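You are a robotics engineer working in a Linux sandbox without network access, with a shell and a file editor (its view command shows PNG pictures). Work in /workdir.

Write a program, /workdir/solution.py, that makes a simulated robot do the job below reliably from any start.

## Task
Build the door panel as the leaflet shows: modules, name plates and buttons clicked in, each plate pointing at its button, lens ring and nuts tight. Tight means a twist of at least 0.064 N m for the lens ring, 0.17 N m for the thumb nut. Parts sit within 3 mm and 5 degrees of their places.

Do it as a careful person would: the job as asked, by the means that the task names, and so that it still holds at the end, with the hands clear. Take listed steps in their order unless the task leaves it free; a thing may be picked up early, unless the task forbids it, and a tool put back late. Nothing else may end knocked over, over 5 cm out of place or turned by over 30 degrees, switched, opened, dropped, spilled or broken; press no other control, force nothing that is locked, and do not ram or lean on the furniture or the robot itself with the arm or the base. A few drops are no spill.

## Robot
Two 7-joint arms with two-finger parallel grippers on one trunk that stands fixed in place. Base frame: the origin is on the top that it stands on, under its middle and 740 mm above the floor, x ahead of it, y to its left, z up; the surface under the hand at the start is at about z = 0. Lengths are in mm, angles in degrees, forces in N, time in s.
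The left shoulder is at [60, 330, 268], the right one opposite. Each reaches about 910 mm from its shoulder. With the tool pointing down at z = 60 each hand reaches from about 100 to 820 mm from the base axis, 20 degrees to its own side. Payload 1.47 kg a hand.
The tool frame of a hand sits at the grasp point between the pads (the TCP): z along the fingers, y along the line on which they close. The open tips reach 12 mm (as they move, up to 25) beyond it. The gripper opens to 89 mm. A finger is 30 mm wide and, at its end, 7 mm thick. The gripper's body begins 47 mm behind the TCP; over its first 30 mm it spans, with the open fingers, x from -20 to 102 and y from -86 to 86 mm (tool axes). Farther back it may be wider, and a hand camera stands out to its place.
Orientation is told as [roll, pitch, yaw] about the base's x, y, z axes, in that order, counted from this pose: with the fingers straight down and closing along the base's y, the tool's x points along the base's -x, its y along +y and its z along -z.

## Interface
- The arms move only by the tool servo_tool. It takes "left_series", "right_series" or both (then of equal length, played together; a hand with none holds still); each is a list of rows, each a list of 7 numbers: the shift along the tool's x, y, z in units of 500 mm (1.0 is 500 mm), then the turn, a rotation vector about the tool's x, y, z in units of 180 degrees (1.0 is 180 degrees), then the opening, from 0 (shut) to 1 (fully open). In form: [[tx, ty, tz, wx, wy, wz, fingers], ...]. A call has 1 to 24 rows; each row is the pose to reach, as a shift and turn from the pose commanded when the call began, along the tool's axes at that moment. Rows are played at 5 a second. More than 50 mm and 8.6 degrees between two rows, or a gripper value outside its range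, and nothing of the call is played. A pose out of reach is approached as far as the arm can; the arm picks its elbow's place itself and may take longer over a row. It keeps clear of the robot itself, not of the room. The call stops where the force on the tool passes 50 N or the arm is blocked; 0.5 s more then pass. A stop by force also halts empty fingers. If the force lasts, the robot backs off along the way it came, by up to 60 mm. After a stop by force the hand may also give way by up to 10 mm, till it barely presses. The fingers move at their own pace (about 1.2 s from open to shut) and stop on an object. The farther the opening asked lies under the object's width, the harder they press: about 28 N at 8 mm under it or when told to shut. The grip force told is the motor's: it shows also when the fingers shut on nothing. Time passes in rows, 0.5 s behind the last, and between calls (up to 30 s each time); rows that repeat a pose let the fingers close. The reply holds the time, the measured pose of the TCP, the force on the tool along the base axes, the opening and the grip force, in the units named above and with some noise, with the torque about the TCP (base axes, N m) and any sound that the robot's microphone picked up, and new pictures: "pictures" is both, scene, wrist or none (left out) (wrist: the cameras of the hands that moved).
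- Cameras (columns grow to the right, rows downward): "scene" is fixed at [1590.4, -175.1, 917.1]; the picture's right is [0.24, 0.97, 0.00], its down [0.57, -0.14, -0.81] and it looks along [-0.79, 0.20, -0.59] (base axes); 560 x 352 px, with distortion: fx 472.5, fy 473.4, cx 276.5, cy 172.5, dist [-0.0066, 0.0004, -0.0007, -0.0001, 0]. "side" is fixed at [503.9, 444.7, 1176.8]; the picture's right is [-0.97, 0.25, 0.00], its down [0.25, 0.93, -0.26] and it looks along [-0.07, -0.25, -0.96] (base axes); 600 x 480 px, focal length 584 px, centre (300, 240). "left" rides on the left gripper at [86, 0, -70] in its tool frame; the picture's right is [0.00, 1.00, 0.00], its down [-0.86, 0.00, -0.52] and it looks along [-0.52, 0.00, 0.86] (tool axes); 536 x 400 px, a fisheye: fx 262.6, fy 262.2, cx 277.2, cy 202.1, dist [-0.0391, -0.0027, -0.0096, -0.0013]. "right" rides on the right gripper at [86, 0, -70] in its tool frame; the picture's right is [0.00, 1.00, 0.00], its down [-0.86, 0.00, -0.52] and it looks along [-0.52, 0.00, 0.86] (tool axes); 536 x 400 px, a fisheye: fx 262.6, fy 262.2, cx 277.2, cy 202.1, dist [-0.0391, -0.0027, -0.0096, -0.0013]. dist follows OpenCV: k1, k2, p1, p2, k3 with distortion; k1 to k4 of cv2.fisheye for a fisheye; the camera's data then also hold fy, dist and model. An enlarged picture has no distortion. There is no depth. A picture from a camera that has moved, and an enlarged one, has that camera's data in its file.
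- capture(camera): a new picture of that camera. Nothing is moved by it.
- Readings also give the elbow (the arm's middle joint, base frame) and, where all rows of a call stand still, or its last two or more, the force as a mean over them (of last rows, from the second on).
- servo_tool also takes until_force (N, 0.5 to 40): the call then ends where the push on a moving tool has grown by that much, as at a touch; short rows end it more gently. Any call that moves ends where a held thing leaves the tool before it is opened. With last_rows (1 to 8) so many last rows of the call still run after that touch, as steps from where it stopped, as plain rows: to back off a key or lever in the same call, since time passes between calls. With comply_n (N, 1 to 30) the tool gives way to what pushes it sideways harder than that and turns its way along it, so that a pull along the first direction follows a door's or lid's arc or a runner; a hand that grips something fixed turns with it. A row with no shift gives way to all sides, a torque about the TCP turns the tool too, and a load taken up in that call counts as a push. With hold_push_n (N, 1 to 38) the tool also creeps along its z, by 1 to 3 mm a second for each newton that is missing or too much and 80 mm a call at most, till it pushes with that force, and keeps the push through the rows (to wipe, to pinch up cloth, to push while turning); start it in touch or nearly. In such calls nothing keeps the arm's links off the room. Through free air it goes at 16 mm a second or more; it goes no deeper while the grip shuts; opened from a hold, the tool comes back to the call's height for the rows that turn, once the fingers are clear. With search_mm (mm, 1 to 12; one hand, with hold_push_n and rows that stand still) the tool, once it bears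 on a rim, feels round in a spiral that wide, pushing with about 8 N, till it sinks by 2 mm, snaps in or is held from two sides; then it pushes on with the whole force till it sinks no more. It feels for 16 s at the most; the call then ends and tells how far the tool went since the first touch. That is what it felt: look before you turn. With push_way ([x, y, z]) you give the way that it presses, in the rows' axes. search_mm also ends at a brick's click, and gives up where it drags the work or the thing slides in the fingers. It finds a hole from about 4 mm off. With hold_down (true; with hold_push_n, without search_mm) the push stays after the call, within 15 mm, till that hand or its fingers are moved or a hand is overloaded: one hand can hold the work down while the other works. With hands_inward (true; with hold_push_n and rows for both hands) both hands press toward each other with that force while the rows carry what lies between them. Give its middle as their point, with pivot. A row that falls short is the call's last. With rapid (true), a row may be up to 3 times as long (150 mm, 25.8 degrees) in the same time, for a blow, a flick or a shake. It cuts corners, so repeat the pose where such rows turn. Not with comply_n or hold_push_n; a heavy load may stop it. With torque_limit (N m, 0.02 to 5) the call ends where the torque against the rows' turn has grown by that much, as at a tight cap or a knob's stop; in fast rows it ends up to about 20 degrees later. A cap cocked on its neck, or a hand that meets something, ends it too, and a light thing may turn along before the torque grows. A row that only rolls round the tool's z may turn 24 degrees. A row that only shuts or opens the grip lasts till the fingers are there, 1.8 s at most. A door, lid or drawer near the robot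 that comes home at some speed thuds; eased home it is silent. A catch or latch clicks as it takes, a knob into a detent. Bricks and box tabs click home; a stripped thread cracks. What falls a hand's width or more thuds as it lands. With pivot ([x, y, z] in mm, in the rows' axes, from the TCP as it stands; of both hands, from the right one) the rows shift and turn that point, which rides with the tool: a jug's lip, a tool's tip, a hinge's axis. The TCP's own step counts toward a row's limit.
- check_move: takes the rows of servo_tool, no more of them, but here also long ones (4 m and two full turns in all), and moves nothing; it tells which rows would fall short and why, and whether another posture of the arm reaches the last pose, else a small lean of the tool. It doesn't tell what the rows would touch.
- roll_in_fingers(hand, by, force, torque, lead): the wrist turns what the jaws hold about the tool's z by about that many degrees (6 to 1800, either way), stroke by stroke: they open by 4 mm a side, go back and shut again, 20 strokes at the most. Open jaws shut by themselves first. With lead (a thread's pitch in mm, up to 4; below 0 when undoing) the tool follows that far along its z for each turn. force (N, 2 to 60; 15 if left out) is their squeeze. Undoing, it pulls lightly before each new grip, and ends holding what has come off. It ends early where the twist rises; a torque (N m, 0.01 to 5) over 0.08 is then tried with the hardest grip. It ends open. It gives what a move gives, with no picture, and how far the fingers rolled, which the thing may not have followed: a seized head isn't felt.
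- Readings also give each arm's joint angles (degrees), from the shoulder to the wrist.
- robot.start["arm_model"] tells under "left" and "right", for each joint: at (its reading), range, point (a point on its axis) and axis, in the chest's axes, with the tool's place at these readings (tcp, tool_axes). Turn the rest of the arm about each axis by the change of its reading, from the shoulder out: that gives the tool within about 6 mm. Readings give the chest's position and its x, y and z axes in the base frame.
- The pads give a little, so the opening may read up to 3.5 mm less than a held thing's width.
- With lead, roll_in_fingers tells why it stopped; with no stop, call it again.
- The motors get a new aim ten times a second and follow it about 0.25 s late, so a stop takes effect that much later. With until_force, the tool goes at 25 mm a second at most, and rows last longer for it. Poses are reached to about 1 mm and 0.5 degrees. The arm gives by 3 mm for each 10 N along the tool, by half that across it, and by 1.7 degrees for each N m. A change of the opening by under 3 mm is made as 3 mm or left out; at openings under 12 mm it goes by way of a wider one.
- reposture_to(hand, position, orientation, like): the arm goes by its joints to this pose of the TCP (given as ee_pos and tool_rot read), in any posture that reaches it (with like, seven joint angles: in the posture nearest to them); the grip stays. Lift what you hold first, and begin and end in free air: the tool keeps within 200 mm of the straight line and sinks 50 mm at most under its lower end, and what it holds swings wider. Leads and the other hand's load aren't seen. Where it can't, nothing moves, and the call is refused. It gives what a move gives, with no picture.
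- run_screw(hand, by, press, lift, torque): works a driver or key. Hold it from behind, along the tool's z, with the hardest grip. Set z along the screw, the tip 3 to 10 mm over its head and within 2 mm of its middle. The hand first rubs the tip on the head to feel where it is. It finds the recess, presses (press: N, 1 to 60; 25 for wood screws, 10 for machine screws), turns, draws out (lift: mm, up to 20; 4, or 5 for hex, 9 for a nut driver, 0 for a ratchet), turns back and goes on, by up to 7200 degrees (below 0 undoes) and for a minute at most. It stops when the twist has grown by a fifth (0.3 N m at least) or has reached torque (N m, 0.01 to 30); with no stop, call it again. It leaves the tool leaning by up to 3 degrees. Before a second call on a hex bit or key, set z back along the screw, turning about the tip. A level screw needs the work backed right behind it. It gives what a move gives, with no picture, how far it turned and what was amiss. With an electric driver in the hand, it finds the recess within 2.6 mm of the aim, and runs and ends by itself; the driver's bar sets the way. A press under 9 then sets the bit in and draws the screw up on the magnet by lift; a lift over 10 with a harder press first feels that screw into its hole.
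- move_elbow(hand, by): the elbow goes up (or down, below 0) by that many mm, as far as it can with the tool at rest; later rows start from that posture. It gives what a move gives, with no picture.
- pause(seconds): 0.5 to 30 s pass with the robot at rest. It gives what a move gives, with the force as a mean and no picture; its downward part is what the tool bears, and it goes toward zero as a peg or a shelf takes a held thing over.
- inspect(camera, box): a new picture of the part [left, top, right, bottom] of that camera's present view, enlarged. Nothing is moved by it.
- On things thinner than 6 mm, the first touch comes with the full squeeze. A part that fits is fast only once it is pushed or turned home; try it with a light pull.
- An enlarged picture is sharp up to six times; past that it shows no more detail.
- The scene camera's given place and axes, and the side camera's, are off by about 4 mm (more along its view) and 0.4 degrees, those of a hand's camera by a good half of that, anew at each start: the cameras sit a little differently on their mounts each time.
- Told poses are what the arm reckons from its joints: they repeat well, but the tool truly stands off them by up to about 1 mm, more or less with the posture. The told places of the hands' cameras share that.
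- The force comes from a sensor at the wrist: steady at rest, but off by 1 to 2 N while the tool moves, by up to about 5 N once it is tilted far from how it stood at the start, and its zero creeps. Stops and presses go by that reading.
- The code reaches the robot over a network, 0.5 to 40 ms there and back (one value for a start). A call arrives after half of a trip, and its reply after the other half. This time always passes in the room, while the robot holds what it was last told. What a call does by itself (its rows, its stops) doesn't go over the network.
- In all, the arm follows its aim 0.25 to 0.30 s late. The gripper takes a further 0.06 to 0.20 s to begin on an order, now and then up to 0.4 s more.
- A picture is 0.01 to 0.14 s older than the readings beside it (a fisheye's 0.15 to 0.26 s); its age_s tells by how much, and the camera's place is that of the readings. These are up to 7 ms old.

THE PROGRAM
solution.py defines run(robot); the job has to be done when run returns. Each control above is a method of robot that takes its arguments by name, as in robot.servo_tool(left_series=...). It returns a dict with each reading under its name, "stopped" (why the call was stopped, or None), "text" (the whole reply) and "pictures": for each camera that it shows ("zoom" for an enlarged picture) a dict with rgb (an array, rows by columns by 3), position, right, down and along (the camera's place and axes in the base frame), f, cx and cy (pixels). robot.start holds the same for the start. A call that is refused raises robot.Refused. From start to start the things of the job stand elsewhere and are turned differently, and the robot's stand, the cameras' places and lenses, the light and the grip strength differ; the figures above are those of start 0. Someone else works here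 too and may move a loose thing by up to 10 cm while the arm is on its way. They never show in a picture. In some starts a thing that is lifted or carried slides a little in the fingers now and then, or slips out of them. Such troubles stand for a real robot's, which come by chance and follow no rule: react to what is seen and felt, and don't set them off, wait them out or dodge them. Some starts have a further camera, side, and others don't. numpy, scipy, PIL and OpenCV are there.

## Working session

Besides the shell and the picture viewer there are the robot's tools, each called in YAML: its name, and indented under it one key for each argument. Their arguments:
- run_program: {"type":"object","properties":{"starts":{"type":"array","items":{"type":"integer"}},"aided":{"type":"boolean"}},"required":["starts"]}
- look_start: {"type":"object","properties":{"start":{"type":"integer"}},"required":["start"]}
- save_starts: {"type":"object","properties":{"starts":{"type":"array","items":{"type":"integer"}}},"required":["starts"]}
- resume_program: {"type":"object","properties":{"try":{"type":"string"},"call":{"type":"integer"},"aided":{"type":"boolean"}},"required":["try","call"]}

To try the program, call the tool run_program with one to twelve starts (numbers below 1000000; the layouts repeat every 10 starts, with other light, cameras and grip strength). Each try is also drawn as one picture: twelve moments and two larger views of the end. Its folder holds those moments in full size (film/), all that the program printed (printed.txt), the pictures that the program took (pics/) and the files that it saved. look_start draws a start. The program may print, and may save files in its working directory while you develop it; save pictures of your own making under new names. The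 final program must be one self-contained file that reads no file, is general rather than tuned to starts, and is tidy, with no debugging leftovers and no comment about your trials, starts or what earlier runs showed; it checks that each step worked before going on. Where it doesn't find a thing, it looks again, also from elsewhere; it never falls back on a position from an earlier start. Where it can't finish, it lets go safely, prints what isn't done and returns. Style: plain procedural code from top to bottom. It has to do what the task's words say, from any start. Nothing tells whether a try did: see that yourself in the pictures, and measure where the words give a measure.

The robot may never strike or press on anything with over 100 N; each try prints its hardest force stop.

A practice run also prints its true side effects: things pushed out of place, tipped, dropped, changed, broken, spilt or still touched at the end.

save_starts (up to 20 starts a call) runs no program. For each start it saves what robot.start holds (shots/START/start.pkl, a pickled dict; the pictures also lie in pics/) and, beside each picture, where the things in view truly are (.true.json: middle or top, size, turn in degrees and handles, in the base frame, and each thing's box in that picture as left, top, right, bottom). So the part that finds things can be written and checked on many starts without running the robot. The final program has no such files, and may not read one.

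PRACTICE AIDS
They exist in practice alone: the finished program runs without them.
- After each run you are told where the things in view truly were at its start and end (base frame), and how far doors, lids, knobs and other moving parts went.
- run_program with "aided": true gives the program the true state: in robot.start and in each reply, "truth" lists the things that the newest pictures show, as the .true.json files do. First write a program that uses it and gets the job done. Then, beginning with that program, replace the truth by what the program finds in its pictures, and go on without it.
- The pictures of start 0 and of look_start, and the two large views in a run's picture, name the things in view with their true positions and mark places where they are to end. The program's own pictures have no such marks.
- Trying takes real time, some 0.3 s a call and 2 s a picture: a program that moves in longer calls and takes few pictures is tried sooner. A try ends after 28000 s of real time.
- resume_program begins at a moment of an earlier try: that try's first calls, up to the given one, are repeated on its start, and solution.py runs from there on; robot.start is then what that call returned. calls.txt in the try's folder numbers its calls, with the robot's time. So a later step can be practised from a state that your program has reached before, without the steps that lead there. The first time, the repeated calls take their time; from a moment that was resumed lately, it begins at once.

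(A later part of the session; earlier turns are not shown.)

```bash
cd /workdir && cat src/g_find.py src/g_look.py src/h_scene.py
```

```text
# ---------------------------------------------------------------- searching a plane
# The views are laid onto planes at several heights. Edges that really lie at a height fall
# together there, and a shape is sought by summing them along its own edges.

CELL, LEVEL = 1.5, 4.0
AROUND = np.array(list(product((-1, 0, 1), repeat=3)))


def cells(low, high):
    xs, ys = np.meshgrid(*(np.arange(a, b, CELL) for a, b in zip(low, high)))
    return np.dstack([xs, ys, 0 * xs])


def shown_cells(view, points, others):
    coarse = points[::6, ::6]
    shown = seen(view, coarse.reshape(-1, 3), others).reshape(coarse.shape[:2])
    shown = np.kron(ndimage.binary_erosion(shown, border_value=1), np.ones((6, 6), int))
    return shown[:points.shape[0], :points.shape[1]]


def edge_maps(views, plane, grid, others=(), fine=1):
    """A function that gives, for a height and one of 8 directions, how well the views show such edges."""
    @lru_cache(maxsize=None)
    def field(level):
        total, count = np.zeros(grid.shape[:2], np.complex64), np.full(grid.shape[:2], 0.4, np.float32)
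        points = apply(plane, grid + level * LEVEL * UP)
        for view in views:
            shown = shown_cells(view, points, others)
            for window in ndimage.find_objects(shown):
                pixels = project(view, points[window])
                image = sample(view["colour"], cv2.resize(pixels, None, fx=fine, fy=fine))
                slope = (cv2.Sobel(image, cv2.CV_32F, 1, 0) + 1j * cv2.Sobel(image, cv2.CV_32F, 0, 1)) * fine / 8
                doubled = np.sum(slope ** 2, 2).reshape(len(pixels), fine, -1, fine).mean((1, 3))
                strength = np.sqrt(np.abs(doubled)) + 1e-3
                total[window] += shown[window] * doubled / strength / (
                    cv2.dilate(strength, np.ones((5, 5))) + 1 + 2 * view["grain"])
                count[window] += shown[window]
        return total / count

    @lru_cache(maxsize=None)
    def layer(level, direction):
        return (-120 * np.real(field(level) * np.exp(-1j * np.pi / 4 * direction))).astype(np.int16)

    return layer


def top_edges(form, T, count):
    """Some of the edge samples that show from above, with rare directions favoured: points, directions."""
    above = apply(inverse(T), T[:3, 3] + 1e5 * UP)
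    edges = facing_edges(form["edges"], above, 0.5)
    edges = edges[~hidden(form["solids"], edges[:, :3], above, 0.5)]
    directions = np.round(heading(edges[:, 3:6] @ T[:3, :3].T) / 22.5).astype(int) % 8
    shares = np.cumsum(edges[:, 14] / np.bincount(directions)[directions] ** 0.5)
    chosen = np.searchsorted(shares, (np.arange(count) + 0.5) / count * shares[-1])
    return apply(T, edges[chosen, :3]), directions[chosen].tolist()


def search(form, starts, layer, grid, filled=None):
    """The likeliest places of a shape, each a shift of one of its start poses, with their scores.

    filled tells how likely something lies in each cell: it should under the shape, and not around it.
    """
    height, width = grid.shape[:2]
    best, which = np.full((height, width), -9999, np.int16), np.zeros((height, width), int)
    filled = None if filled is None else (200 * filled).astype(np.int16)
    for k, T in enumerate(starts):
        points, directions = top_edges(form, T, 80)
        maps = [layer(round(z / LEVEL), direction) for z, direction in zip(points[:, 2], directions)]
        if filled is not None:
            signs = AROUND[(np.abs(AROUND @ T[2, :3]) < 0.6) & AROUND.any(1)][:8]
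            probes = [signs * (form["size"] / 2 + margin) for margin in (-4, 12)]
            points = np.r_[points, apply(T, form["middle"] + np.concatenate(probes))]
            maps += [filled] * len(signs) + [-filled // 2] * len(signs)
        total = np.zeros_like(best)
        for image, (x, y) in zip(maps, np.round(points[:, :2] / CELL).astype(int).tolist()):
            total[max(0, -y):max(0, height - y), max(0, -x):max(0, width - x)] += image[
                max(0, y):max(0, height + y), max(0, x):max(0, width + x)]
        which[total > best] = k
        best = np.maximum(best, total)
    peaks = np.argwhere((best == ndimage.maximum_filter(best, int(form["size"].min() / CELL / 4) | 3)) & (best > 1200))
    peaks = sorted(map(tuple, peaks), key=lambda cell: -best[cell])
    return [(pose(grid[cell]) @ starts[which[cell]], best[cell] / 9600) for cell in peaks[:150]]


def lying(form, up, yaw, height):
    """The shape with this direction up, its middle over the origin and its foot at this height."""
    T = spin(yaw) @ pose(turn=turn_onto(vec(*up), UP))
    return pose(-apply(T, form["middle"]) * (1, 1, 0) + (height - apply(T, form["corners"])[:, 2].min()) * UP) @ T


def period_of(kind, up):
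    return PERIOD[kind] if abs(up[2]) == 1 else 360


def ways_to_lie(kind, up, heights):
    form, period = SHAPES[kind], period_of(kind, up)
    count = max(1, round(period * length(form["size"][:2]) / 500))
    return [lying(form, up, period * k / count, height) for k in range(count) for height in heights]


# ---------------------------------------------------------------- looking

TALL = ("leaflet", "trunk", "column")
SIGHT = unit(vec(-0.23, 0, 1))
SURVEY = [*product(["left"], ((230, 450), (310, 320), (400, 210), (500, 100), (330, -60), (220, 50), (90, 130), (140, 230))),
          *product(["right"], ((440, 20), (610, -10), (720, -130), (800, -250), (670, -400), (560, -290), (450, -170),
                               (290, -190)))]
TABLE = vec(-590, -245), vec(590, 300)  # where parts can lie, in the panel's frame
BEARINGS = {"left": (-68, 65), "right": (8, 60)}


def gaze(hand, origin, point, facing):
    """The tool pose that puts the camera at the origin and shows the point clear of the fingers."""
    T = spin(np.asarray(facing) + 180) @ DOWN
    return pose(origin, turn_onto(apply(T, SIGHT), point - origin)) @ T @ pose(-MOUNT[hand][:3, 3])


def overview(hand, spot, height=470):
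    """A wide view of a spot on the table from high above, or None if there is no way there."""
    point, shoulder = vec(*spot, 0), ARM[hand]["shoulder"] * (1, 1, 0)
    bearing = np.clip(heading(point - shoulder), *BEARINGS[hand])
    origin = shoulder + apply(spin(bearing), (np.clip(length(point - shoulder), 340, 620), 0, height))
    if travel(hand, gaze(hand, origin, point, bearing), FULL_GAP):
        return photo(hand, [point], 0.47 * length(point - origin))
    return None


def overviews(stops):
    """Wide views of these spots, each by its hand. Every round of looking is from a little elsewhere."""
    STATE["rounds"] += 1
    aside = apply(spin(137 * STATE["rounds"]), (35, 0, 0))[:2] * (STATE["rounds"] > 1)
    return [view for view in (overview(hand, spot + aside) for hand, spot in stops) if view]


def in_sight(hand, points):
    """Whether the hand's camera has a near and free view of the points from above, as it stands."""
    E = tool(hand) @ MOUNT[hand]
    slopes = apply(inverse(E), points)
    slopes = slopes[:, :2] / np.maximum(slopes[:, 2:], 1)
    free = not any(hidden(thing["form"]["solids"], apply(inverse(thing["pose"]), points),
                          apply(inverse(thing["pose"]), E[:3, 3]), 0).any() for thing in things_of(*TALL))
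    return (free and np.all((slopes > (-0.7, -0.05)) & (slopes < 0.7)) and length(points - E[:3, 3]).max() < 340
            and angle_between(E[:3, 3] - points, UP).max() < 42)


def come_to_see(hand, point, far, facing, earlier=(), opening=FULL_GAP):
    """Brings the camera that far from a point, facing about that way, and not where earlier ones stood."""
    ways = np.array([apply(spin(a) @ pose(turn=(0, slant, 0)), UP) for slant in (14, 28, 42) for a in range(0, 360, 30)])
    ways, turns = np.tile(ways, (12, 1)), np.repeat(np.arange(-180, 180, 30), len(ways))
    origins = point + far * apply(spin(facing), ways)
    poses = gaze(hand, origins, point, facing + turns)
    cost = np.abs(turns) / 50 + angle_between(poses[:, :3, 2], -UP) / 20 + best_posture(hand, poses)[1]
    if len(earlier):
        cost += np.maximum(26 - angle_between(origins[:, None] - point, np.array(earlier) - point).min(1), 0) / 3
    for thing in things_of(*TALL):
        back = inverse(thing["pose"])
        cost += 10 * hidden(thing["form"]["solids"], apply(back, origins), apply(back, point), -10)
    poses = poses[[k for k in np.argsort(cost)[:60] if cost[k] < np.inf]]
    return any(travel(hand, T, opening) for T in poses[hand_room(hand, poses) > 15][:6])


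# ---------------------------------------------------------------- finding the things

def raised_points(views):
    """Points well above the table, from features that two views share."""
    sift, matcher = cv2.SIFT_create(1200, contrastThreshold=0.02), cv2.BFMatcher()
    features, points = [], [np.zeros((0, 3))]
    for view in views:
        keys, codes = sift.detectAndCompute(cv2.cvtColor(view["rgb"], cv2.COLOR_RGB2GRAY), None)
        if len(keys) > 10:
            rays = np.c_[(cv2.KeyPoint_convert(keys) - view["centre"]) / view["f"], np.ones(len(keys))]
            features.append((eye(view)[:3, 3], unit(rays @ eye(view)[:3, :3].T), codes))
    for (a, rays_a, codes_a), (b, rays_b, codes_b) in combinations(features, 2):
        if 50 < length(a - b) < 350:
            pairs = np.array([(m.queryIdx, m.trainIdx) for m, second in matcher.knnMatch(codes_a, codes_b, 2)
                              if m.distance < 0.8 * second.distance], int).reshape(-1, 2)
            u, v = rays_a[pairs[:, 0]], rays_b[pairs[:, 1]]
            across = np.cross(u, v)
            far = np.sum(np.cross(b - a, v) * across, 1) / (length(across) ** 2 + 1e-9)
            met = a + far[:, None] * u
            points.append(met[(np.abs(unit(across) @ (b - a)) < 4) & (far > 120) & (met[:, 2] > 45) & (met[:, 2] < 330)])
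    return np.concatenate(points)


def main_plane(points):
    """A frame on the plane that holds most of the points, and how many it holds."""
    a, b, c = points[np.random.default_rng(0).integers(len(points), size=(3, 1500))]
    normals = unit(np.cross(b - a, c - a))
    near = (np.abs(normals @ points.T - np.sum(normals * a, 1)[:, None]) < 4) & (length(normals) > 0.5)[:, None]
    chosen = points[near[np.argmax(near.sum(1))]]
    middle = np.median(chosen, 0)
    normal = np.linalg.svd(chosen - chosen.mean(0), full_matrices=False)[2][2]
    normal = normal * np.sign(normal[2])
    return pose(middle + normal * (normal @ (chosen.mean(0) - middle)), turn_onto(UP, normal)), len(chosen)


def find_leaflet(views):
    """The pose of the leaflet's stand, or None."""
    form, points = SHAPES["leaflet"], raised_points(views)
    plane, count = main_plane(points) if len(points) > 30 else (None, 0)
    if count < 30:
        return None
    grid = cells((-400, -400), (400, 400))
    found = search(form, spin(np.arange(360)) @ pose((0, -150, 0)), edge_maps(views, plane, grid), grid)
    return fit(form, plane @ found[0][0], views, (4, 4, 4, 1.5, 1.5, 1.5), (6, 4, 3, 2, 2)) if found else None


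def find_panel(views):
    """The pose of the panel's chassis on its mat, or None."""
    form, grid, others = SHAPES["panel"], cells((100, -400), (800, 400)), things_of("leaflet")
    found = search(form, ways_to_lie("panel", UP, [MAT_TOP]), edge_maps(views, pose(), grid, others), grid)
    slack = (5, 5, 0.1, 0.05, 0.05, 2)
    fits = [fit(SHAPES["station"], T, views, slack, (12, 9, 6, 4, 3, 2), others) for T, _ in found[:3]]
    scores = [edge_score(SHAPES["station"], T, views, others, 2.5) for T in fits]
    return fits[np.argmax(scores)] if max(scores, default=0) > 0.2 else None


def panel():
    return things_of("panel")[0]


def screens(*but):
    """The things that can hide a part from a camera."""
    return [thing for thing in resting(*but) if thing["kind"] not in ("table", "mat")]


def mat_rim(points):
    """How far points in the panel's frame lie outside the mat, seen from above."""
    return np.max(np.abs(points[..., :2] - SHAPES["mat"]["middle"][:2]) - SHAPES["mat"]["size"][:2] / 2, -1)


def clutter(views, grid, others):
    """How unlike the bare mat or table (0 to 1) each cell of a grid in the panel's frame looks."""
    rim = mat_rim(grid)
    points, maps = apply(panel()["pose"], grid - MAT_TOP * (rim > 0)[..., None] * UP), []
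    for view in views:
        shown = (shown_cells(view, points, others) > 0) & (np.abs(rim) > 4)
        image = np.log(cv2.GaussianBlur(sample(view["rgb"], project(view, points)).astype(np.float32), (0, 0), 1) + 8)
        image = np.dstack([150 * image.mean(2), 500 * np.diff(image, axis=2)])
        for ground in (shown & (rim < 0), shown & (rim > 0)):
            image[ground] -= np.median(image[ground], 0) if ground.any() else 0
        image = image * shown[..., None] + 128
        coarse = np.pad(np.clip(image[::3, ::3], 0, 255).astype(np.uint8), ((1, 1), (1, 1), (0, 0)), constant_values=128)
        image -= cv2.resize(cv2.medianBlur(coarse, 27)[1:-1, 1:-1], image.shape[1::-1])
        image[..., 0] = np.maximum(image[..., 0], 0.4 * image[..., 0])  # shadows count less
        maps.append(np.where(shown, length(image), np.inf))
    count = np.isfinite(maps).sum(0)
    typical = np.take_along_axis(np.sort(maps, 0), count[None] // 2, 0)[0]
    return np.where(count > 0, np.clip(typical / np.where(rim < 0, 15, 36) - 0.6, 0, 1), 0.3)


def footprints(things, grid, margin):
    """The cells of a grid in the panel's frame that lie under the things, or within a margin of them."""
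    covered = np.zeros(grid.shape[:2], np.uint8)
    for thing in things:
        for body in thing["form"]["solids"]:
            corners = apply(inverse(panel()["pose"]) @ thing["pose"], body["corners"]) - grid[0, 0]
            cv2.fillConvexPoly(covered, cv2.convexHull(np.round(corners[:, :2] / CELL).astype(np.int32)), 1)
    return cv2.distanceTransform(1 - covered, cv2.DIST_L2, 5) * CELL <= margin


def blobs(filled, grid, least):
    """The cells of each patch of clutter that no known thing explains and that has this area at least."""
    patches = cv2.morphologyEx((filled > 0.5).astype(np.uint8), cv2.MORPH_CLOSE, np.ones((7, 7)))
    labels, count = ndimage.label(ndimage.binary_opening(patches & ~footprints(screens(), grid, 5), np.ones((4, 4))))
    found = (grid[labels == k + 1] for k in range(count))
    return [blob for blob in found if len(blob) * CELL ** 2 >= least]


def propped(form, T):
    """The pose tilted as if the shape lay across the mat's rim."""
    points = apply(T, form["corners"])
    ground = MAT_TOP * (mat_rim(apply(inverse(panel()["pose"]), points)) < 0)
    foot = vec(*points.mean(0)[:2], points[:, 2].min())
    x, y, height = np.linalg.lstsq(np.c_[(points - foot)[:, :2], np.ones(len(points))], ground, rcond=None)[0]
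    return lifted(turned_about(T, foot, turn_onto(UP, vec(-x, -y, 1))), height - foot[2])


def levelled(kind, T):
    """The pose made exactly level if the part lies nearly so, wholly on the mat or wholly off it."""
    form = SHAPES[kind]
    up = min((apply(T, way) - T[:3, 3] for way in RESTS[kind]), key=lambda way: angle_between(way, UP))
    level = turned_about(T, apply(T, form["middle"]), turn_onto(up, UP))
    points = apply(level, form["corners"])
    on_mat = mat_rim(apply(inverse(panel()["pose"]), points)) < 0
    level = lifted(level, MAT_TOP * on_mat.any() - points[:, 2].min())
    shift = length(points - apply(T, form["corners"])).max() + length(apply(level, form["corners"]) - points).max()
    return level if on_mat.all() == on_mat.any() and shift < 3 else T


def name_of(kind, T, views):
    """What a part is called: name plates differ by colour."""
    if kind != "plate":
        return kind
    points = apply(T, SHAPES[kind]["middle"]) + 2.5 * AROUND
    red, green, blue = np.median(np.concatenate([sample(v["rgb"], project(v, points)) for v in views]), 0) + 1.0
    return ("green" if green > 1.25 * red else "yellow" if red > 1.7 * blue else "white") + " plate"


def hands_by_distance(point):
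    return sorted(HANDS, key=lambda hand: length(point - ARM[hand]["shoulder"]))


def bearing_of(hand, point):
    return heading(point - ARM[hand]["shoulder"])


def from_new_side(points, origin, views):
    """Whether a camera at the origin sees the points from another side than the views do."""
    middle = points.mean(0)
    return all(angle_between(origin - middle, eye(view)[:3, 3] - points).min() > 13 for view in views)


def sharp_views(points, views):
    """The views that show the points large and unhidden, each from another side."""
    middle, span, sharp = points.mean(0), length(np.ptp(points, axis=0)), []
    for view in views[::-1]:
        scale = view["f"] / max(apply(inverse(eye(view)), middle)[2], 50)
        if (scale > min(2.6, 230 / span) and from_new_side(points, eye(view)[:3, 3], sharp)
                and seen(view, points, screens()).mean() > 0.7):
            sharp.append(view)
    return sharp


def study(spots, views):
    """Adds views until each spot, a cloud of points, shows sharply from two sides."""
    for points in spots:
        middle, span = points.mean(0), length(np.ptp(points, axis=0))
        for hand in np.repeat(hands_by_distance(middle), 2).tolist():
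            sharp = sharp_views(points, views)
            earlier = [eye(view)[:3, 3] + point - middle for view in sharp for point in points[::4]]
            if len(sharp) >= 2 or not come_to_see(hand, middle, max(200, span), bearing_of(hand, middle), earlier):
                continue
            for other in spots:
                sharp = sharp_views(other, views)
                if other is points or (len(sharp) < 2 and in_sight(hand, other)
                                       and from_new_side(other, (tool(hand) @ MOUNT[hand])[:3, 3], sharp)):
                    views.append(photo(hand, other, 35))


def merit_of(form, T, views, others):
    """How well a resting part's pose explains the views."""
    support = clearance(form, T[None], things_of("table", "mat") + others)[0]
    return edge_score(form, T, views, others) * (0.95 + 0.05 * T[2, 2]) - 0.04 * max(abs(support) - 1, 0)


def best_fit(kind, starts, views, others, lean=1):
    """The best pose of a resting part from several starts: merit, kind, pose. A level start may lean that much."""
    form, fits = SHAPES[kind], []
    for T in starts:
        plumb = np.abs(T[2, :3]) > 0.999
        slack = (3, 3, 3, *np.where(plumb | ~plumb.any(), 8, lean))
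        fits.append(fit(form, T, views, slack, (3, 2, 1.5, 1, 0.7, 0.5), others))
    return max(((merit_of(form, T, views, others), kind, T) for T in fits), key=lambda option: option[0])


def aside(T):
    return pose([(0, 0, 0), (2, 0, 0), (-2, 0, 0), (0, 2, 0), (0, -2, 0)]) @ T


def nearby(kind, T):
    """Poses that a fit may have missed: a little aside, the other way round, or the right way up."""
    middle = pose(SHAPES[kind]["middle"] * UP)
    turned = T @ middle @ pose(turn=180 * np.eye(3)) @ inverse(middle)
    return [*aside(T), *(other for other in turned if other[2, 2] > -0.7)]


def fits_in(kind, views, layer, grid, filled, effort, heights=(-MAT_TOP, 0)):
    """The likeliest poses of a kind of part on a grid, some for each way to lie, with their merit."""
    form, others = SHAPES[kind], screens()
    for up in RESTS[kind]:
        peaks = [T for T, _ in search(form, ways_to_lie(kind, up, heights), layer, grid, filled)[:30]]
        peaks = panel()["pose"] @ np.reshape(peaks, (-1, 4, 4))
        peaks = peaks[clearance(form, peaks, others) > -3][:1 + effort ** 2]
        for T, turn in product(peaks, {period_of(kind, up) * k / 2 / effort for k in range(2 * effort)}):
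            level = turned_about(T, apply(T, form["middle"] * UP), turn * UP)
            tilted = propped(form, level)
            starts = [level, tilted] if np.abs(tilted - level)[2].max() > 0.02 else [level]
            yield best_fit(kind, starts, views, others, effort ** 3)


def find_parts(names, wide, low, high):
    """Looks for the named parts in a region of the panel's frame and adds them; returns the names left."""
    names, views, grid = list(names), [], cells(low, high)
    for (group, area), (least, effort) in product(((LARGE, 700), (SMALL, 130)), ((0.45, 1), (0.3, 2))):
        kinds, options = sorted({name.split()[-1] for name in names} & set(group)), []
        if not kinds:
            continue
        filled = clutter(wide, grid, screens())
        patches = sorted(blobs(filled, grid, area), key=lambda blob: blob[:, 0].mean())
        spots = [apply(panel()["pose"], blob[::len(blob) // 30 + 1] + 8 * UP) for blob in patches]
        study(spots, views)
        for blob, points in zip(patches, spots):
            sharp, window = sharp_views(points, views)[:3], cells(blob.min(0)[:2] - 20, blob.max(0)[:2] + 20)
            layer = edge_maps(sharp, panel()["pose"], window, screens(), fine=3)
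            inside = sample(filled.astype(np.float32), (window - grid[0, 0])[..., :2] / CELL)
            fits = [option for kind in kinds if sharp and SHAPES[kind]["size"].max() < 1.5 * length(np.ptp(blob, axis=0)) + 10
                    for option in fits_in(kind, sharp, layer, window, inside, effort)]
            for _, kind, T in sorted(fits, key=lambda option: -option[0])[:6]:
                merit, _, T = best_fit(kind, nearby(kind, T), sharp, screens())
                options.append((merit, name_of(kind, T, sharp), levelled(kind, T)))
        for merit, name, T in sorted(options, key=lambda option: -option[0]):
            kind = name.split()[-1]
            if merit > least and name in names and clearance(SHAPES[kind], T[None], screens())[0] > -3:
                add_thing(name, kind, T)
                note(name, THINGS[-1], merit, T)
                names.remove(name)
    return names


def find_on_panel(name):
    """Looks for a part that has fallen onto the panel, and adds it."""
    kind, views, options = name.split()[-1], [], []
    for x in (-110, 0, 110):
        window = cells((x - 75, -60), (x + 75, 60))
        points = apply(panel()["pose"], window[20:-20:10, 20:-20:10].reshape(-1, 3) + 50 * UP)
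        study([points], views)
        sharp = sharp_views(points, views)[:3]
        layer = edge_maps(sharp, panel()["pose"], window, things_of(*TALL), fine=3)
        for _, _, T in fits_in(kind, sharp, layer, window, None, 2, PANEL_TOP + vec(0, 6, 12, 18)):
            if name_of(kind, T, sharp) == name and clearance(SHAPES[kind], T[None], screens(panel()))[0] > -3:
                options.append((merit_of(SHAPES[kind], T, sharp, screens()), T))
    merit, T = max(options, key=lambda option: option[0], default=(0, None))
    if merit > 0.3:
        add_thing(name, kind, T)
        note(name, THINGS[-1], merit, T)


def calibrate(hand, views):
    """Corrects the mount of a hand's camera from views of the panel with the hand turned different ways."""
    for x, turn in ((-60, -80), (-90, 0), (90, 0), (60, 80)):
        point = apply(panel()["pose"], (x, 0, PANEL_TOP))
        if come_to_see(hand, point, 250, bearing_of(hand, point) + turn):
            views.append(photo(hand, [point], 120))
    own, slack = [view for view in views if view["hand"] == hand], (3, 3, 0.1, 0.05, 0.05, 0.5)
    T = fit(SHAPES["station"], panel()["pose"], own, slack, (5, 4, 3, 2, 1.5), things_of("leaflet"), hand)
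    return fit(SHAPES["panel"], T, own, slack, (1.5, 1, 0.7, 0.5, 0.5), things_of("leaflet"), hand)
```

```bash
cd /workdir && cat src/i_plan.py
```

```text
# ---------------------------------------------------------------- planning how to hold a part
# A pinch is a box in the part's frame, the axis across which the fingers close on it, the depth
# to which the pads should cover it, and a cost. A hold is the tool's pose in the part's frame.

PINCHES = {kind: [(limits, 1, 9, 0), (limits, 0, 9, 0)] for kind, half in (("camera", 25.9), ("speaker", 22), ("reader", 18))
           for limits in [(-half, half, -27, 27, 0, 29.4)]} | dict(
    plate=[((-9, 9, -15, 8, 0, 15), 0, 6, 0), ((-2, 2, -15, 15, 0, 15), 1, 8, 3), ((-9, 9, -15, 8, 0, 15), 2, 8, 1)],
    block=[((-16, 16, -28, 28, 0, 20), 0, 7, 0), ((-25, 16, -42, 42, 0, 20), 1, 7, 4)],
    rail=[((-70, 70, 4, 7, 11, 30), 1, 12, 0), ((-70, 70, -7, 7, 0, 10.2), 2, 8, 0)],
    ring=[((-1, 1, -14.5, 14.5, 0, 11), 1, 8, 0)], button=[((-1, 1, -8, 8, 0.5, 15), 1, 7, 0)],
    nut=[((-1, 1, -11.5, 11.5, 4.8, 14.9), 1, 9, 0)])
STEEPEST = 62


def opening_for(width, extra):
    return int(np.clip(round(width + extra), 7 + extra, FULL_GAP))


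@lru_cache(maxsize=None)
def hold_groups(kind):
    """Holds that differ only in where the pads lie: their width, the holds, and a cost for each."""
    form, groups = SHAPES[kind], []
    for (limits, axis, depth, extra), side, angle in product(PINCHES[kind], (1, -1), range(0, 360, 15)):
        if side < 0 and not PERIOD[kind]:
            continue
        low, high = np.reshape(limits, (3, 2)).T
        width, across, lines = high[axis] - low[axis], side * np.eye(3)[axis], np.linspace(low, high, 41)[1::2].T
        lines[axis] = (low + high)[axis] / 2
        face = np.stack(np.meshgrid(*(np.unique(line) for line in lines)), -1).reshape(-1, 3)
        ahead = apply(pose(turn=angle * across), -UP if axis < 2 else vec(0, 1, 0))
        frame = pose_of_axes(np.cross(across, ahead), across, ahead, face.mean(0))
        x, _, z = apply(inverse(frame), face).T
        asides = np.linspace(-1, 1, 9) * np.clip(np.abs(x).max(), 12, 48)
        aside, tip = np.array(list(product(asides, z.min() + vec(3.5, 4.5, 5.5, 7, 8.5, 10, 12, 15, 19, 24)))).T
        covered = (np.abs(x - aside[:, None]) < 13.5) & (z < tip[:, None]) & (z > tip[:, None] - 30)
        spans = np.delete(high - low, axis)
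        cover = covered.mean(1) * spans.prod() / (depth * min(spans[0], 27))
        pressed = covered @ face / np.maximum(covered.sum(1), 1)[:, None]
        cost = extra + 5 * np.maximum(1 - cover, 0) ** 1.5 + np.abs(aside) / 12 + length(pressed - form["middle"]) / 25
        holds, firm = frame @ pose(np.c_[aside, 0 * tip, tip - tip_reach(width)]), cover > 0.35
        groups.append(dict(width=round(width), holds=holds[firm], cost=cost[firm], frame=frame,
                           coaxial=((aside == 0) & (angle == 0))[firm]))
    return [group for group in groups if len(group["cost"])]


def alike(kind, T):
    """The poses in which a part looks the same as in this one."""
    return T @ spin(np.arange(0, 360, PERIOD[kind] or 20))


def backed(T, distance):
    return T @ pose((0, 0, -distance))


def hover(T):
    """Where the tool waits before it goes in to this pose, or after it has come out."""
    return lifted(backed(T, 30), 50)


def turn_costs(hand, groups, poses):
    """For each group of holds and each pose of the part, what the tool's lean and the arm's posture cost."""
    tools = poses @ np.array([group["holds"][np.argmin(group["cost"])] for group in groups])[:, None]
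    lean = angle_between(tools[..., :3, 2], -UP)
    cost, fair = np.full(lean.shape, np.inf), lean < STEEPEST
    cost[fair] = (lean[fair] / 30) ** 2 + np.maximum(*(best_posture(hand, T)[1] for T in (tools[fair], hover(tools[fair]))))
    return cost


def room_costs(thing, group, T, extra):
    """For each hold of a group, what it costs to be close to other things while the part is in this pose."""
    narrow, wide = group["width"], opening_for(group["width"], extra)
    form, room = hand_shape(narrow, wide), np.full(len(group["holds"]), 4.0)
    free = clearance(hand_shape(min(narrow + 4, wide), wide), group["holds"], [dict(thing, pose=pose())], 4) > 0.9
    for tools in (backed(T @ group["holds"], distance) for distance in (0, 15, 30)):
        room[free] = np.minimum(room[free], clearance(form, tools[free], resting(thing), 4))
        free &= room > 0.6
    return np.where(free, 0.25 * (4 - room) ** 1.5, np.inf)


def plan_move(thing, goals, extras, worst, coaxial=False):
    """The cheapest way for one hand to take a part and bring it to one of the goals, or None.

    extras are further costs of the goals. With coaxial, the tool's z must lie on the part's axis.
    """
    groups = [group for group in hold_groups(thing["kind"]) if group["coaxial"].any() or not coaxial]
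    starts, choices, best = alike(thing["kind"], thing["pose"]), [], None
    for hand in HANDS:
        taking = turn_costs(hand, groups, starts)
        for failed_hand, T in thing.get("failed", []):
            frames = starts @ np.array([group["frame"] for group in groups])[:, None]
            taking += (failed_hand == hand) * (0.7 + 3 * (length(turn_of(frames @ inverse(T))) < 25))
        useful = np.flatnonzero(taking.min(1) < worst)
        if len(useful):
            setting = turn_costs(hand, [groups[k] for k in useful], goals) + extras
            total = taking[useful, :, None] + setting[:, None] + [[[groups[k]["cost"].min()]] for k in useful]
            choices += [(total[k, i, j], hand, useful[k], i, j) for k, i, j in np.argwhere(total < worst)]
    at_start = lru_cache(maxsize=None)(lambda k, i: room_costs(thing, groups[k], starts[i], 10))
    at_goal = lru_cache(maxsize=None)(lambda k, j: room_costs(thing, groups[k], goals[j], 6))
    for least, hand, k, i, j in sorted(choices):
        if least > (best["cost"] - 0.7 if best else worst) or at_start.cache_info().misses + at_goal.cache_info().misses > 500:
            break
        cost = least - groups[k]["cost"].min() + np.where(groups[k]["coaxial"] | (not coaxial), groups[k]["cost"], np.inf)
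        cost = cost + at_start(k, i)
        cost = cost + at_goal(k, j) if cost.min() < worst else cost
        if cost.min() < (best["cost"] if best else worst):
            best = dict(cost=cost.min(), thing=thing, hand=hand, width=groups[k]["width"], start=starts[i], goal=goals[j],
                        hold=groups[k]["holds"][np.argmin(cost)])
    return best


def rest_of(thing):
    """How far, in degrees, the way that a part lies is from upright."""
    ups = np.array(RESTS[thing["kind"]], float)
    return angle_between(ups[np.argmax(ups @ thing["pose"][2, :3])], UP)


def spare_poses(thing, tilt):
    """Poses to put a part down in at a few free and handy spots, at most this far from upright, and their costs."""
    form, reach = thing["form"], min(length(thing["form"]["size"][:2]) / 2, 50)
    spots = np.array(list(product(range(-320, 321, 40), range(-215, 0, 25), [0])), float)
    spots = spots[np.abs(mat_rim(spots)) > reach + 4]
    spots = panel()["pose"] @ pose(spots - MAT_TOP * (mat_rim(spots) > 0)[:, None] * UP)
    costs = length(spots[:, :3, 3] - 0.6 * centre(panel()) - 0.4 * centre(thing)) / 200
    costs -= clearance(shape([cylinder(0, 0, reach, 1, 30, 15)]), spots, screens(thing), 50) / 15
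    spare, poses, extras = 9 * (tilt < rest_of(thing)), [], []  # turning a part over needs room below it
    for _ in range(3):
        k = np.argmin(costs)
        for up, yaw in product(RESTS[thing["kind"]], range(0, 360, 20)):
            if angle_between(vec(*up), UP) < tilt + 1:
                poses.append(spots[k] @ lying(form, up, yaw, spare))
                extras.append(costs[k] / 2 + angle_between(vec(*up), UP) / 15)
        costs[length(spots[:, :3, 3] - spots[k, :3, 3]) < 110] = np.inf
    poses, extras = np.array(poses), np.array(extras)
    rims = mat_rim(apply(inverse(panel()["pose"]) @ poses, form["corners"]))
    free = (clearance(form, poses, screens(thing)) > 10) & ((rims.max(1) < 0) | (rims.min(1) > 3))
    same = np.abs(inverse(thing["pose"]) @ poses - pose()).dot((60, 60, 60, 1)).max(1) < 80
    return poses[free], (extras - extras.min() + 4 * same)[free]


def plan_set_down(thing):
    """A move that leaves a part more upright, or else at a handier spot; or None."""
    for tilt in sorted({max(rest_of(thing) - 40, 0), rest_of(thing)}):
        plan = plan_move(thing, *spare_poses(thing, tilt), 18)
        if plan:
            return plan
    return None


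def plan_drag(thing):
    """The hand and the tool poses between which its shut fingers, set on a part, drag it into the open; or None."""
    fingers, form, top = hand_shape(0, 0), thing["form"], vec(*centre(thing)[:2], corners_of(thing)[:, 2].max())
    way, lean, turn = np.array(list(product(range(0, 360, 30), (12, 24, 36), range(0, 360, 30))), float).T
    starts = spin(way) @ pose(turn=np.outer(lean, (0, 1, 0))) @ spin(turn) @ DOWN
    tips = apply(starts, fingers["corners"])
    lowest = tips[..., 2:] < tips[..., 2:].min(1, keepdims=True) + 1
    starts, shifts = pose(top - np.sum(tips * lowest, 1) / lowest.sum(1)) @ starts, pose(60 * spin(way)[:, :3, 0])
    ends, dragged = shifts @ starts, shifts @ thing["pose"]
    room = np.min([clearance(fingers, T, resting(thing), 12) for T in (backed(starts, 30), starts, (starts + ends) / 2, ends)], 0)
    cost = (lean / 20 + (turn % 90 > 0) + length(dragged[:, :3, 3] - centre(panel())) / 40 - room / 3
            - clearance(form, dragged, screens(thing), 70) / 8)
    free = np.flatnonzero((room > 2) & (clearance(form, lifted(dragged, 2), resting(thing)) > 0))
    plans = [(cost[k] + best_posture(hand, np.array([starts[k], ends[k]]))[1].max(), hand, k)
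             for k in sorted(free, key=cost.__getitem__)[:40] for hand in HANDS]
    least, hand, k = min(plans, default=(np.inf, None, None))
    return (hand, starts[k], ends[k]) if least < np.inf else None
```

```bash
cd /workdir && cat t46.py; cat ed.py; cat lg.py; cat shot.py; cat res.py; cat t35.py; cat dev.py | head -80
```

```text
from dev import *
import sys
np.set_printoptions(suppress=True,linewidth=200)
L,g=lib(); s=int(sys.argv[1]); V,th=run_views(L,g,f'runs/029_start{s}',s)
def setw(v):
    L.THINGS[:]=[]; P=[x for x in v['things'] if x[1]=='panel'][0][2]
    for n,k,T,h in v['things']:
        t=L.add_thing(n,k,T); t['hand']=h
        R=L.inverse(P)@T
        t['done']=any(n==m and any(L.length((R-S)[:3,3])<1e-3 for S in Ss) for m,Ss in L.STEPS); t['seat']=R
print(show(L,[x for x in th if x['kind']=='panel'][0]['pose']))
for i,v in enumerate(V):
    if not v['tag'].startswith('sight_panel'): continue
    setw(v); P=L.panel()['pose']; done=[t for t in L.THINGS if t['done']]; held=[t for t in L.THINGS if t['hand']]
    c=L.apply(L.inverse(P),(L.eye(v)@L.pose((0,0,0)))[:3,3]); tcp=L.apply(L.inverse(P),v['tool'][:3,3]); S=L.pose((tcp[0],0,40))
    A=L.fit(L.SHAPES['panel'],P,[v],(1,1,.7,.1,.1,.2),(1.5,1,.7,.5,.5),done); a=L.edge_score(L.SHAPES['panel'],A,[v],done)
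    form=L.shape([(L.SHAPES['panel']['edges'],L.SHAPES['panel']['solids'])]+[L.moved((t['form']['edges'],t['form']['solids']),t['seat']) for t in done])
    B=L.fit(form,P,[v],(1.5,1.5,.7,.1,.1,.2),(3,2,1.5,1,.7,.5),held); b=L.edge_score(form,B,[v],held)
    d=lambda T:(L.inverse(P@S)@T@S)[:3,3].round(1)
    print(i,v['hand'][0],round(v['time']),(held[0]['name'] if held else '-')[:6].ljust(6),'x',round(tcp[0]),'yaw',round(L.heading((L.inverse(P)@v['tool'])[:3,0])),f'{a:.2f}',d(A),f'{b:.2f}',d(B))
def sub(f,a,b):
    import glob
    f=glob.glob(f'/workdir/src/{f}_*.py')[0] if len(f)==1 else f
    s=open(f).read(); assert s.count(a)==1,(f,a,s.count(a)); open(f,'w').write(s.replace(a,b))
#!/usr/bin/env python3
# ./lg.py RUN_DIR [t0 [t1]] : compact log; with times, all notes in that span
import sys,re
L=[l.rstrip() for l in open(sys.argv[1]+'/printed.txt') if l.strip()]; a=[float(x) for x in sys.argv[2:]]+[1e9]; t=0; ref=0; out=[]
for l in L:
    m=re.match(r'\s+(\d+) (\D+?) (-?[\d.]+) d\[(.*?)\]',l) or re.search(r' t=(\d+)',l)
    if m: t=float(m[1])
    if len(a)>1 and not a[0]<=t<=a[1]: continue
    if l.startswith('   refused'):
        ref+=1
        if ref==1: out.append(l[:125])
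        continue
    if ref>1: out.append(f'   (+{ref-1} refused)')
    ref=0
    if len(a)==1 and m and m.lastindex==4:
        d=[float(x) for x in m[4].split()]; k=m[2]; v=float(m[3]); lat=(d[0]**2+d[1]**2)**.5
        if k=='confirm' and v>.4 and lat<2.5 or k=='grip' and abs(v)<2.5 or k=='in hand' and v>.33 and lat<1.3 and abs(d[2])<1.5 or k=='panel' and v>.15 or k=='seated' and v>.3 and lat<1 or k=='touch' or k=='press' and 'limit' not in l or k=='roll' and 'TIGHT' not in l: continue
        if k=='search': out[-1]+=' +S' if 'it sank' in l else ' +S?'+l[l.find('d['):][:16]; continue
        if k=='roll': out[-1]+=' R'+re.search(r'rolled: (\S+)',l)[1]; continue
        if k=='press': out[-1]+=' LIM'+re.search(r'limit at (\d+)',l)[1]; continue
    out.append(re.sub(r' real=\d+| tip\[.*?\]','',re.sub(r'(?<=\S) +',' ',l))[:170])
print('\n'.join(out[:150]))
#!/usr/bin/env python3
# ./shot.py RUN t0 t1 [tagpart] : montage of the shots in that span, with known things drawn
import sys,cv2,pickle,numpy as np
S=pickle.load(open(sys.argv[1]+'/shots.pkl','rb')); spans=[a.split(':') for a in sys.argv[2:]]
c=[(i,s) for i,s in enumerate(S) if any(float(a[0])<=s['time']<=float(a[1]) and (len(a)<3 or a[2] in s['tag']) for a in spans)][:12]
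print([(i,s['tag'].split('<')[0],s['hand'][0],round(s['time'])) for i,s in c]); w=400 if len(c)>6 else 500; n=4 if len(c)>6 else 3
ims=[cv2.putText(cv2.resize(cv2.imdecode(s['rgb'],1)[...,::-1],(w,w)).copy(),f"{i} {s['time']:.0f}",(5,20),0,.7,(0,0,255),2) for i,s in c]
ims+=[ims[0]*0]*(-len(ims)%n); cv2.imwrite('v/a.png',np.vstack([np.hstack(ims[k:k+n]) for k in range(0,len(ims),n)]))
#!/usr/bin/env python3
# ./res.py RUN_DIR            lists checkpoints;   ./res.py RUN_DIR K [x/exp.py]   builds solution.py that resumes there
import sys,pickle,base64,os,zlib
d=sys.argv[1]; C=pickle.load(open(d+'/checks.pkl','rb')); calls=[l.split() for l in open(d+'/calls.txt') if l.split()[0].isdigit()]
num=lambda c:max([int(l[0]) for l in calls if float(l[1])<=c['time']+.01] or [0])
if len(sys.argv)<3:
    print(' | '.join(f"{k} {c['tag']} call {num(c)}" for k,c in enumerate(C))); sys.exit()
c=C[int(sys.argv[2])]
open('x/res.py','w').write(f"""
import base64, zlib
CHECK = pickle.loads(zlib.decompress(base64.b64decode({base64.b64encode(zlib.compress(pickle.dumps(c)))!r})))
def begin(robot): restore(robot, CHECK)
def look_around(): return []
""")
os.system('./build.sh x/dbg.py x/res.py '+' '.join(sys.argv[3:])+' x/full.py'); print(c['tag'],'call',num(c))
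# whole job on the kinematic mock, vision stubbed
from t30 import *
from mock import Mock
for s in map(int,sys.argv[1:]):
    L,g=world(s); m=Mock(g,s%10); L.STATE['robot']=m; t0=time.time(); print('==',s)
    if s%10 in(5,8): L.THINGS[:]=[t for t in L.THINGS if t['kind']!='leaflet']
    g['note']=lambda *a:0
    def say(p):
        m.width[p['hand']]=p['width']
        if VERB: print(p['thing']['name'],p['hand'],round(p['cost'],1),round(m.t),m.calls,round(time.time()-t0))
    g['say']=say
    for f in('confirm','measure','check_seat'): g[f]=lambda *a:0
    g['sight_panel']=lambda h,seat:(0,L.panel()['pose'])
    def drag_free(t):
        h,A,B=L.plan_drag(t); print('   drag',t['name'],h); L.go(h,L.hover(A),0); L.glide(h,A); L.glide(h,B); L.glide(h,L.hover(B)); t['pose']=L.pose((B-A)[:3,3])@t['pose']
    g['drag_free']=drag_free
    lg=g['let_go']
    def let_go(h): m.width[h]=0; lg(h)
    g['let_go']=let_go
    rp=g['reposture']
    def reposture(h,T,q):
        if VERB: print('    reposture',h,L.joints_of(h)[0].round(),q.round())
        rp(h,T,q)
    g['reposture']=reposture
    for h in L.HANDS:
        rp(h,L.ARM[h]['home'],L.ARM[h]['parked'][0])
    try: L.build(); [L.park(h) for h in L.HANDS]
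    except L.Trouble as e: print('FAILED',e)
    print('  sim',round(m.t),'calls',m.calls,'cpu',round(time.time()-t0))
import glob,pickle,cv2,numpy as np
from mont import mont
def lib(*names):
    g={'__name__':'sol'}
    for f in sorted(glob.glob('src/*.py')):
        if not names or f[4] in names: exec(compile(open(f).read(),f,'exec'),g)
    return type('L',(),{k:(staticmethod(v) if callable(v) else v) for k,v in g.items() if not k.startswith('__')}),g
def old_views(L,run):
    from ds import load
    V=[]
    for d in load(run):
        T=np.eye(4); T[:3,3],T[:3,:3]=d['pose']
        v=L.make_view(d,d['hand'],T,d['gap']); v['tag']=d['tag']; v['m0']=L.inverse(T)@L.pose_of_axes(*(d[k] for k in('right','down','along','position'))); V.append(v)
    for h in('left','right'):
        M=[v['m0'] for v in V if v['hand']==h]
        if M:
            T=np.mean(M,0); T[:3,:3]=L.Rotation.from_matrix(T[:3,:3]).as_matrix(); L.MOUNT[h]=T
    return V
def draw(L,view,items,s=1.0,gamma=0.75,crop=None):
    im=(255*(view['rgb'][:,:,::-1]/255.)**gamma).astype(np.uint8); im=cv2.resize(im,None,fx=s,fy=s,interpolation=cv2.INTER_CUBIC)
    allp=[]
    for form,T in items:
        e=L.visible_edges(form,T,view)
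        if not len(e): continue
        for u in (L.project(view,L.apply(T,e[:,:3]))+.5)*s-.5: cv2.circle(im,(int(u[0]*16),int(u[1]*16)),16,(0,0,255),-1,cv2.LINE_AA,4); allp.append(u)
    if crop and allp:
        c=(np.min(allp,0)+np.max(allp,0))/2; im=cv2.getRectSubPix(im,(crop,crop),tuple(map(float,c)))
    return im
def show(L,T): return f"{T[:3,3].round(2)} yaw {L.heading(T[:3,0]):.2f} tilt {L.angle_between(T[:3,2],L.UP):.2f}"
def pic_views(L,g,start,run='017'):
    import json
    d=glob.glob(f'runs/{run}_start{start}')[0]; V=[]
    S=pickle.load(open(f'shots/{start%10}/start.pkl','rb'))
    class R: pass
    R.start=S; g['begin'](R)
    for k,f in enumerate(sorted(glob.glob(d+'/pics/*_zoom.json'))[:16]):
        p=json.load(open(f)); p['rgb']=cv2.imread(f[:-4]+'png')[:,:,::-1].copy(); h='left' if k<8 else 'right'
        E=L.pose_of_axes(*(p[k] for k in('right','down','along','position')))
        V.append(L.make_view(p,h,E@L.inverse(L.MOUNT[h]),88.8))
    return V
def layout(start):
    import json
    return json.load(open('layouts.json'))[start%10]
KIND={'side':'rail','end':'block','camera':'camera','speaker':'speaker','reader':'reader','lens':'ring','white':'white plate','yellow':'yellow plate','green':'green plate','call':'button','thumb':'nut'}
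NAMES=['camera','speaker','reader','block','block','rail','rail','ring','yellow plate','green plate','white plate','nut','nut','button','button','button']
def compare(L,things,s,full=False):
    row=[]; used=[]
    for th in things:
        name,kind,T=th['name'],th['kind'],th['pose']
        if name not in NAMES: continue
        m=L.apply(T,L.SHAPES[kind]['middle'])
        near=min([x for x in layout(s) if KIND[x['name'].split()[0]]==name],key=lambda x:L.length(m-x['centre'])); d=L.length(m-near['centre'])
        tilt=L.angle_between(T[:3,2],L.UP); dy=L.wrap(L.heading(T[:3,0])-near['yaw']); per=L.PERIOD[kind]; dy=(dy+per/2)%per-per/2 if per else 0
        bad=d>3 or abs(tilt-near['tilt'])>6 or (abs(dy)>4 and near['tilt']<45)
        if near['centre'] in used: row.append('DUP')
        used.append(near['centre'])
        row.append(f"{name[:3]}:{th.get('merit',0):.2f}"+(f"[{'!!' if bad else ''}d{(m-near['centre']).round(1)} tilt{tilt:.0f}/{near['tilt']} dy{dy:.0f}]" if bad or full else ''))
    return ' '.join(row)
def run_views(L,g,d,start):
    S=pickle.load(open(f'shots/{start%10}/start.pkl','rb'))
    class R: pass
    R.start=S; g['begin'](R); V=[]
    th,M=pickle.load(open(d+'/things.pkl','rb')); L.MOUNT.update(M)
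    for p in pickle.load(open(d+'/shots.pkl','rb')):
        p['rgb']=cv2.imdecode(p['rgb'],1); T=np.eye(4); T[:3,3],T[:3,:3]=p['pose']
        v=L.make_view(p,p['hand'],T,p['gap']); v.update(tag=p['tag'],time=p['time'],joints=p['joints'],things=p['things']); V.append(v)
    return V,[dict(name=n,kind=k,pose=T) for n,k,T in th]
```

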